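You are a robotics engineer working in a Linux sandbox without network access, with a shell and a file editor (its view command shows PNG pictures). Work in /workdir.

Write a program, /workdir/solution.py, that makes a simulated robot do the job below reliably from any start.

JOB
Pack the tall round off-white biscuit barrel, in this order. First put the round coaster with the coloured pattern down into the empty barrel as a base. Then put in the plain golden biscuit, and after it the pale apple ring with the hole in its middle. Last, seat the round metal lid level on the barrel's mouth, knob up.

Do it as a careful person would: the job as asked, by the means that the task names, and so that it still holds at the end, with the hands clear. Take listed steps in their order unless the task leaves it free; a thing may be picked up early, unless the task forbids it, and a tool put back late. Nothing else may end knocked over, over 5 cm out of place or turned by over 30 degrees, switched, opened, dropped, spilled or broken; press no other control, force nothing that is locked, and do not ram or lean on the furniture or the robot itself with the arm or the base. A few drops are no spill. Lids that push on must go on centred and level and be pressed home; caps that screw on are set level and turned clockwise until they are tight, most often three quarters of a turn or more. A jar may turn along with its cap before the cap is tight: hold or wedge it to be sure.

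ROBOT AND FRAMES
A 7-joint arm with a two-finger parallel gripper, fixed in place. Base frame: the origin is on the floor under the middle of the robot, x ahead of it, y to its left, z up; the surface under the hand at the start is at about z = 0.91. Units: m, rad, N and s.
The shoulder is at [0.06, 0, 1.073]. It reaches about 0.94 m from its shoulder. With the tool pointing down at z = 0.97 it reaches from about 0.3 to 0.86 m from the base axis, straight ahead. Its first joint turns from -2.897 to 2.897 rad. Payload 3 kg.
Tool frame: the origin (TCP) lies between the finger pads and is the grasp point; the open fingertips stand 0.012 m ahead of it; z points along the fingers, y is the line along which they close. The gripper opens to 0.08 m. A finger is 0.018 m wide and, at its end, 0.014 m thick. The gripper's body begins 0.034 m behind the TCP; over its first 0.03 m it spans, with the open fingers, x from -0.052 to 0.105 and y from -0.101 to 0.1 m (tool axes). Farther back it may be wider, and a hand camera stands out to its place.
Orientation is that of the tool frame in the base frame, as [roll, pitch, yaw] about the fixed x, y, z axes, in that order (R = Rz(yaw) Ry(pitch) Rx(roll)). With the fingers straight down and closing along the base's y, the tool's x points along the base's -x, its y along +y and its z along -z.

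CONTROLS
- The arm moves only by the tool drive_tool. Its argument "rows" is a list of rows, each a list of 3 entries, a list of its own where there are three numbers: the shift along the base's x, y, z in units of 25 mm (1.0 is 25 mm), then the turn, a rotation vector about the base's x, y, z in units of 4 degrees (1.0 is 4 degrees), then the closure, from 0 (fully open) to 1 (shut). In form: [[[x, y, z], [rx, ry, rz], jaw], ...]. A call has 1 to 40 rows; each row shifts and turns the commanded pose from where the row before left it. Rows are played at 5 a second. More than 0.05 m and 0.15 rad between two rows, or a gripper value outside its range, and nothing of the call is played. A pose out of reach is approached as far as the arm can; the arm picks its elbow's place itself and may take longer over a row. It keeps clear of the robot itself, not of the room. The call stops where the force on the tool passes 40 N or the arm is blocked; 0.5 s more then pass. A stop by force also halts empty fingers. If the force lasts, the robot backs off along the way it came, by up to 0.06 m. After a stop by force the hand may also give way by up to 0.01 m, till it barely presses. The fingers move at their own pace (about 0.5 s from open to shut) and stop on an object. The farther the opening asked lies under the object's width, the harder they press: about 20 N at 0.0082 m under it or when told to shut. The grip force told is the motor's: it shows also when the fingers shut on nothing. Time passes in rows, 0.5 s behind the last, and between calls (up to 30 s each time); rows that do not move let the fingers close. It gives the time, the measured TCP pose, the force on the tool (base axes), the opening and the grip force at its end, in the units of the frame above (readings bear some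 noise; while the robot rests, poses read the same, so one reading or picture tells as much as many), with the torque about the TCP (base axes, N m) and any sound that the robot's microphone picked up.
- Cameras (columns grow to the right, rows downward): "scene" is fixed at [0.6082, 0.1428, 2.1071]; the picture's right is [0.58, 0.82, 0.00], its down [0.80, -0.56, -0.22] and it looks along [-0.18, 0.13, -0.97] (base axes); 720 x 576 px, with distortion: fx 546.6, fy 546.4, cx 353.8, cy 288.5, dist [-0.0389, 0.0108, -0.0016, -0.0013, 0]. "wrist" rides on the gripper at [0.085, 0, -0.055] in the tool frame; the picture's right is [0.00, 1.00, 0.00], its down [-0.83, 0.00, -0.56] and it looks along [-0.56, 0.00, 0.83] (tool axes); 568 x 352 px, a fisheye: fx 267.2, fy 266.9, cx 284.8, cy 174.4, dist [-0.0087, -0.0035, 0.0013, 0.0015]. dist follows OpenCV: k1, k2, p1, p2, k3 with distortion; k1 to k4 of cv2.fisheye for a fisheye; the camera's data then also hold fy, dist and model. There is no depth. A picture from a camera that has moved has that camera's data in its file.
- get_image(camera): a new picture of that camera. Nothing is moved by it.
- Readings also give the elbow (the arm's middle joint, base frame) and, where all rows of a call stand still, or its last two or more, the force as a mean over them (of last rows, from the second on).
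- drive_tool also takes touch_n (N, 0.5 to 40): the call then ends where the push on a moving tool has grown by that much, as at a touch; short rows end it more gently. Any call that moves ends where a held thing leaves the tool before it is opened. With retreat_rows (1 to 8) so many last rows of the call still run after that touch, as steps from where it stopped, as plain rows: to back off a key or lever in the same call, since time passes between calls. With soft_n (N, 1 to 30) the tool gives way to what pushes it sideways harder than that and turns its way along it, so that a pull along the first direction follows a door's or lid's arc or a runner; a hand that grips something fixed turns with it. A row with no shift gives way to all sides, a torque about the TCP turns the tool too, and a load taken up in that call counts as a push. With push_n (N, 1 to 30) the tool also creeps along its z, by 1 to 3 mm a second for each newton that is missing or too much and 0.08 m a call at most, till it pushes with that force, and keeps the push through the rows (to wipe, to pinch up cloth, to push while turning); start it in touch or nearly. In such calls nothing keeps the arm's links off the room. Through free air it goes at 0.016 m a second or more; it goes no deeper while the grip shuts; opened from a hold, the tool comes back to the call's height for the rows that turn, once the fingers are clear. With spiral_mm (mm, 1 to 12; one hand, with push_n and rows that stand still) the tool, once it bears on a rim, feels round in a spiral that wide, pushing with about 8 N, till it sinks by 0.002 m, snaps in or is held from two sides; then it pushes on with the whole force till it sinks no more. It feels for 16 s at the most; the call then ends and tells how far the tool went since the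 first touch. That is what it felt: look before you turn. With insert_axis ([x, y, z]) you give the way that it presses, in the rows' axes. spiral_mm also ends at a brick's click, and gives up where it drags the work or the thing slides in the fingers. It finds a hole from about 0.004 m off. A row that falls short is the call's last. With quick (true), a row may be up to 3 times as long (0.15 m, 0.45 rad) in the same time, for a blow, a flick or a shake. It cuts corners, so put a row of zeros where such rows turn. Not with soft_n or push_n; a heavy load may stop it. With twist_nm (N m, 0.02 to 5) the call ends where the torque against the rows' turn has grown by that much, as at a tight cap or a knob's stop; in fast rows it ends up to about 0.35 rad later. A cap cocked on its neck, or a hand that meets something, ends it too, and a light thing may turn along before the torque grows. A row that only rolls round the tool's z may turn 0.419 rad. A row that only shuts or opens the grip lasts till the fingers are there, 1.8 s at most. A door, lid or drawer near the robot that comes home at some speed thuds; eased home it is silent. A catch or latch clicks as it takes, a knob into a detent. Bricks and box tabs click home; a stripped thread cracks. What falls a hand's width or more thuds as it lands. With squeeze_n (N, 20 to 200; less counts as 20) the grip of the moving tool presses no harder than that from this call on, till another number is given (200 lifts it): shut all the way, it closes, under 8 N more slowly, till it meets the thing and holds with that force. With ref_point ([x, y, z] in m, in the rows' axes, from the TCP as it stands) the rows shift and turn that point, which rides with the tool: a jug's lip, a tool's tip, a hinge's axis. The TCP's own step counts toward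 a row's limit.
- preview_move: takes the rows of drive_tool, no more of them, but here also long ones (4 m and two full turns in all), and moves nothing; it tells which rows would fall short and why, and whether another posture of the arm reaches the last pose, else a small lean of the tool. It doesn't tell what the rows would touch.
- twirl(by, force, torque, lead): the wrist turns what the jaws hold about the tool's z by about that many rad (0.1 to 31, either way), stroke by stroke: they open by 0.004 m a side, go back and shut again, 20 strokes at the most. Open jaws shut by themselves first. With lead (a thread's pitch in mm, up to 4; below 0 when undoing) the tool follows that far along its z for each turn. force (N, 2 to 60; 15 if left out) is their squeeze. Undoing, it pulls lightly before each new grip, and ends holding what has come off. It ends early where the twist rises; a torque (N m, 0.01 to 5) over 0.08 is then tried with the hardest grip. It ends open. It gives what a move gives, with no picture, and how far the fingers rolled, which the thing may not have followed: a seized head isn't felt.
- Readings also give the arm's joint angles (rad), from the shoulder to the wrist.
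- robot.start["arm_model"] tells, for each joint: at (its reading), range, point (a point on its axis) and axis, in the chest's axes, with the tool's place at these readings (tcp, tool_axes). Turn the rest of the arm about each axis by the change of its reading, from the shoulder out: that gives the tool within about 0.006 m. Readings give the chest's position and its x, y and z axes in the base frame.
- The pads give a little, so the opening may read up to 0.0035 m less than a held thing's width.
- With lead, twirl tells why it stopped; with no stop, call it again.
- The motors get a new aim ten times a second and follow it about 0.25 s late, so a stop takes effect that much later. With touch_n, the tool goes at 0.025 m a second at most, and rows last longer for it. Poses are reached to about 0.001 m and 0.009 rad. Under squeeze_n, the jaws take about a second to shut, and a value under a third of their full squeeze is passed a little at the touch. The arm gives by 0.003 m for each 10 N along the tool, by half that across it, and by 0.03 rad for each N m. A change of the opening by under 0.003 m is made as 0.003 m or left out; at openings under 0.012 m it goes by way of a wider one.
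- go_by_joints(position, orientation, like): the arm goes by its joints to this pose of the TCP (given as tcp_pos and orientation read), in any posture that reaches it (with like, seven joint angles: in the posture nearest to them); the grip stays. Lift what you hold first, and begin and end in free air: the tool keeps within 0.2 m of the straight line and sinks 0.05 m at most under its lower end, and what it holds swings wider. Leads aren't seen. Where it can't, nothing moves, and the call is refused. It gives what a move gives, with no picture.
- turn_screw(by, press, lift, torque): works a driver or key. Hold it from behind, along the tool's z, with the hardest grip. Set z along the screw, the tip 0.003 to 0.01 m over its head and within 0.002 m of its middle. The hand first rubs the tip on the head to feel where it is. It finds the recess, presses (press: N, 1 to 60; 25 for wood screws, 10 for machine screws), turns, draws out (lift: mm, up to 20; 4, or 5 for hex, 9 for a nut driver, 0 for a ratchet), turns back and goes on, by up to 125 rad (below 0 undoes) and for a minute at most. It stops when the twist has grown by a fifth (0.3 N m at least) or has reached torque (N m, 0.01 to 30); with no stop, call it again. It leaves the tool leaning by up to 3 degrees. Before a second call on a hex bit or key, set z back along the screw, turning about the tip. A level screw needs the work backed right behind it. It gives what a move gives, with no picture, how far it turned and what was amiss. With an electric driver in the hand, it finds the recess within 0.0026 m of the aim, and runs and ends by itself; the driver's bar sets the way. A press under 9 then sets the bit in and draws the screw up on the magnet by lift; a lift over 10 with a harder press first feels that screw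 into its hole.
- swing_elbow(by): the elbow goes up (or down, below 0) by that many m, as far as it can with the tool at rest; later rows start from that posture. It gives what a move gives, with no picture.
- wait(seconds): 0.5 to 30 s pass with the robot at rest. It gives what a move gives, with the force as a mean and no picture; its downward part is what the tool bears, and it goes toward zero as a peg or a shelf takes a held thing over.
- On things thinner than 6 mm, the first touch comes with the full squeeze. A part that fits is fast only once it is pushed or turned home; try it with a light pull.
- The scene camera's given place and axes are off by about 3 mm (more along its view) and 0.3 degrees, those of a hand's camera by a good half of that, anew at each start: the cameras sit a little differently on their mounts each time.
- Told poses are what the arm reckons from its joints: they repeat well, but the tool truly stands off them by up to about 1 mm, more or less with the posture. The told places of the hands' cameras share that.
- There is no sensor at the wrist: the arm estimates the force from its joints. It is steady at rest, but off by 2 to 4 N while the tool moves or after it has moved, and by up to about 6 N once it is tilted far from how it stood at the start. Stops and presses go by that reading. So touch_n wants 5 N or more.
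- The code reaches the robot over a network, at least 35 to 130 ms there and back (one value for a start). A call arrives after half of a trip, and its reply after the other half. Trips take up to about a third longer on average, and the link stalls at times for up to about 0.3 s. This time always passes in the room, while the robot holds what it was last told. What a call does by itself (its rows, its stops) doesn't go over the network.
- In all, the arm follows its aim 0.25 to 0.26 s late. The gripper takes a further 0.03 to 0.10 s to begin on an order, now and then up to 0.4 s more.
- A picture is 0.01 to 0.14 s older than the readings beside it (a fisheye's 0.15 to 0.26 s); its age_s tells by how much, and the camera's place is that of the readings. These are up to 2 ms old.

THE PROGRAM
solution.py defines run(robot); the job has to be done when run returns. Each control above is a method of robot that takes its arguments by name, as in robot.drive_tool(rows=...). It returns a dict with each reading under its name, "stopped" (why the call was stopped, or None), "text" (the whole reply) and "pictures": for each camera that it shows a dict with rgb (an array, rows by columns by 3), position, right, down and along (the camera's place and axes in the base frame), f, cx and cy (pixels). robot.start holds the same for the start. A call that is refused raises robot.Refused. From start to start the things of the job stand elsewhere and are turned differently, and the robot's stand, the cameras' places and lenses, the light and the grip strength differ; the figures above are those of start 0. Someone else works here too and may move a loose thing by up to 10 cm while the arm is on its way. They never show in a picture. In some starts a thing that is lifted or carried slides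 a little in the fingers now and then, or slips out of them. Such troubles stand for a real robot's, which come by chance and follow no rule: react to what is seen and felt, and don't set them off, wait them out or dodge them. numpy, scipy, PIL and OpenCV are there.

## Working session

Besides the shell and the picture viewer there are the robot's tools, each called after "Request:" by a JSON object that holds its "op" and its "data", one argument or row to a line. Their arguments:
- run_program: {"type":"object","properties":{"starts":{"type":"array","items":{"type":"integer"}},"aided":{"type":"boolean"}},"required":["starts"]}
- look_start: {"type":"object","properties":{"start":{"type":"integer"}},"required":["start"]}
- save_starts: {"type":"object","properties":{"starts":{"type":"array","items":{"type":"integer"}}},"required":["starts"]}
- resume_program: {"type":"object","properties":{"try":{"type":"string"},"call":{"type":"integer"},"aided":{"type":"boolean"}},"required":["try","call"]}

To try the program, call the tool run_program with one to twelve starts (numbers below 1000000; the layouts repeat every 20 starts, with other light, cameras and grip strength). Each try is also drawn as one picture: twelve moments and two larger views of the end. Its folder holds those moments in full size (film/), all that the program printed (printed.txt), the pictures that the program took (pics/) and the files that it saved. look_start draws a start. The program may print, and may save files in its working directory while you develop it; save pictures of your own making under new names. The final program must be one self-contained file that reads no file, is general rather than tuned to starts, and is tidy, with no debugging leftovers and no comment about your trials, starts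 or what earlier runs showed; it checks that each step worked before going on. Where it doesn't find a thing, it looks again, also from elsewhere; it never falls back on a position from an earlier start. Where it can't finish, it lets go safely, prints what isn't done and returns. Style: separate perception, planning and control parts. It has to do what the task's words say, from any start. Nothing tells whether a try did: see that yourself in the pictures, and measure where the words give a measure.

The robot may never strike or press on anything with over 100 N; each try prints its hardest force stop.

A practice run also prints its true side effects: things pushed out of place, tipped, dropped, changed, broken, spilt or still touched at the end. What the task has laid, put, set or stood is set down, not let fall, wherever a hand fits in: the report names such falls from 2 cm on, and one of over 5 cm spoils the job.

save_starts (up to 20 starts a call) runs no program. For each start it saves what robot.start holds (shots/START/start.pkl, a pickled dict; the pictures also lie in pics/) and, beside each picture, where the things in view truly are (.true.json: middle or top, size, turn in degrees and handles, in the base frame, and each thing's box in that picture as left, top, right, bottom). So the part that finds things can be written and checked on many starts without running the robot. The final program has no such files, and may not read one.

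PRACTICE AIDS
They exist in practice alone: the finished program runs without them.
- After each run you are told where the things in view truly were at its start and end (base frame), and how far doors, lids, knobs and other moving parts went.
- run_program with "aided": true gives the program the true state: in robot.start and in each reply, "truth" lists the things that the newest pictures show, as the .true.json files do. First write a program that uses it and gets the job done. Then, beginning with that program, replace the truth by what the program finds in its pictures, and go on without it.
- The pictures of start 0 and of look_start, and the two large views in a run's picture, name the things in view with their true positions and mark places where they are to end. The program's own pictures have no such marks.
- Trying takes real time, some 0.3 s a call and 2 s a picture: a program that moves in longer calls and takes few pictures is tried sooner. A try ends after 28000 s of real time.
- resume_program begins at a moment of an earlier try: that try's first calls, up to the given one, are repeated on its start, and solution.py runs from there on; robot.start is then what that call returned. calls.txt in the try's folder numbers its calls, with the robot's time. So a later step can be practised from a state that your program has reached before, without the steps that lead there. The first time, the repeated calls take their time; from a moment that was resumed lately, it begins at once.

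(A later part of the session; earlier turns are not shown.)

View /workdir/dev/chk.png

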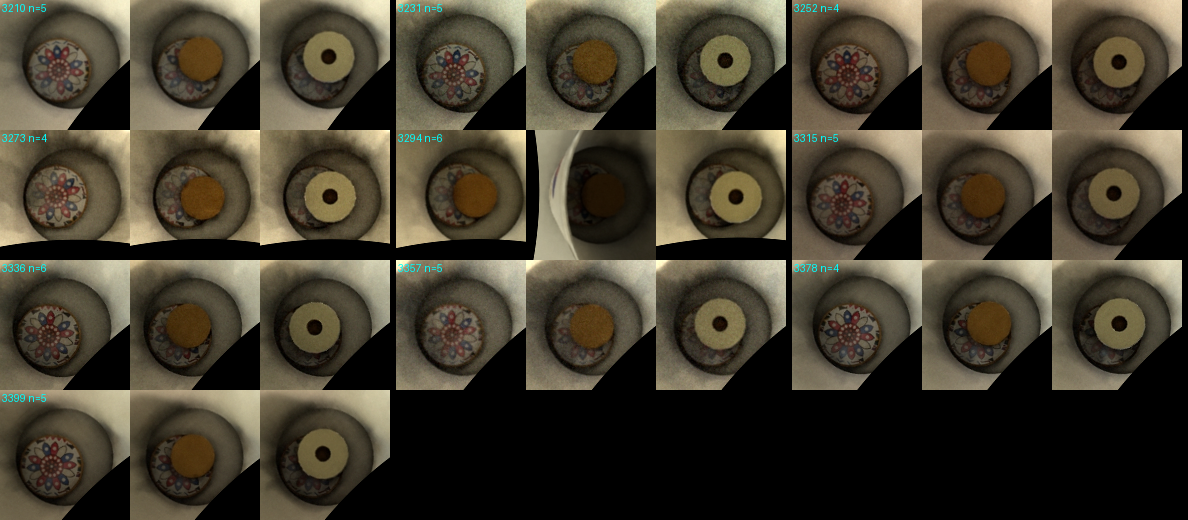

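View /workdir/runs/054_start3336/film.png

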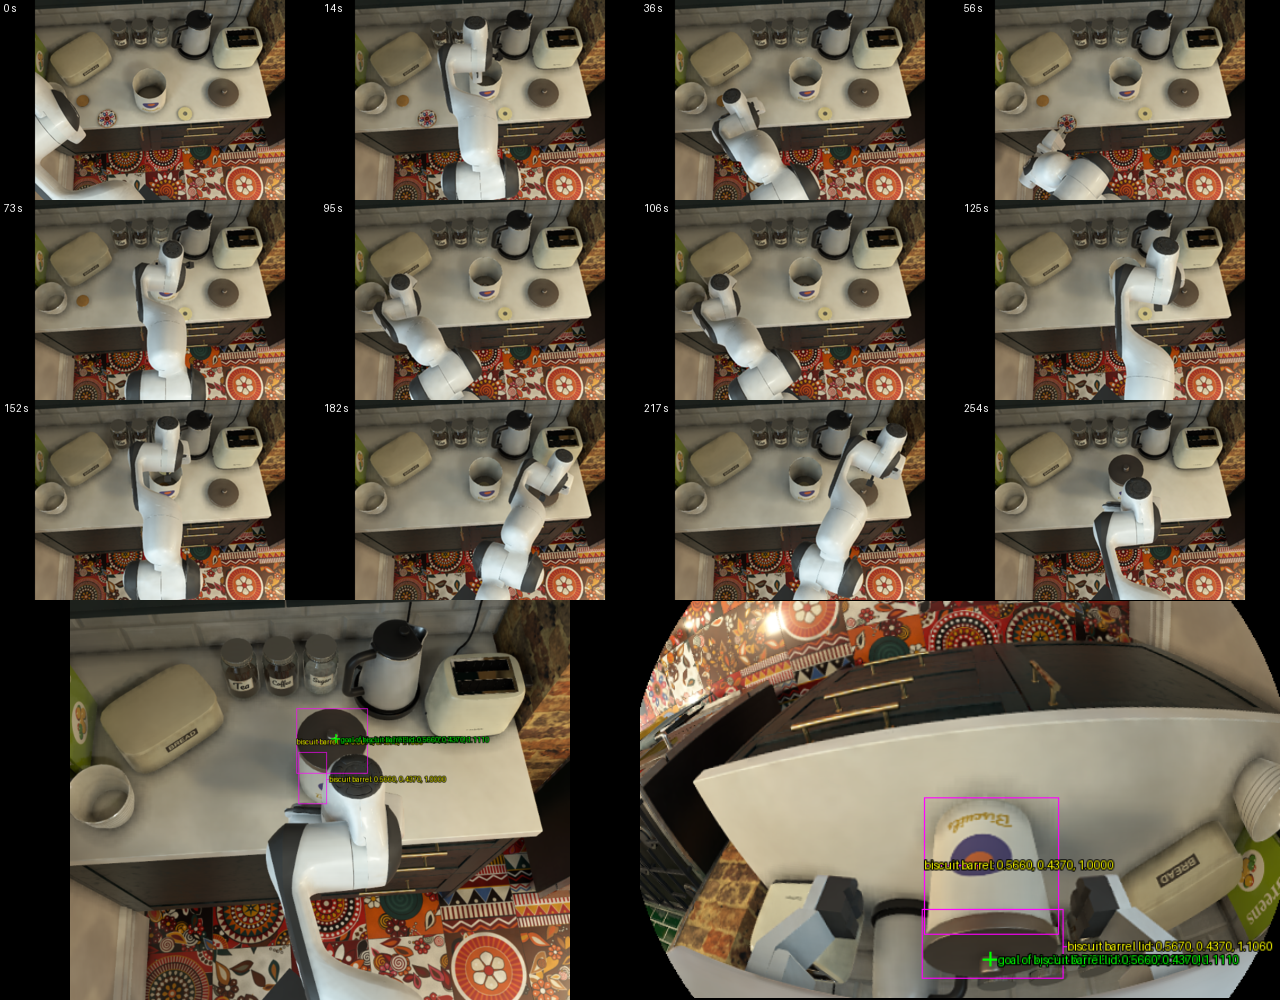

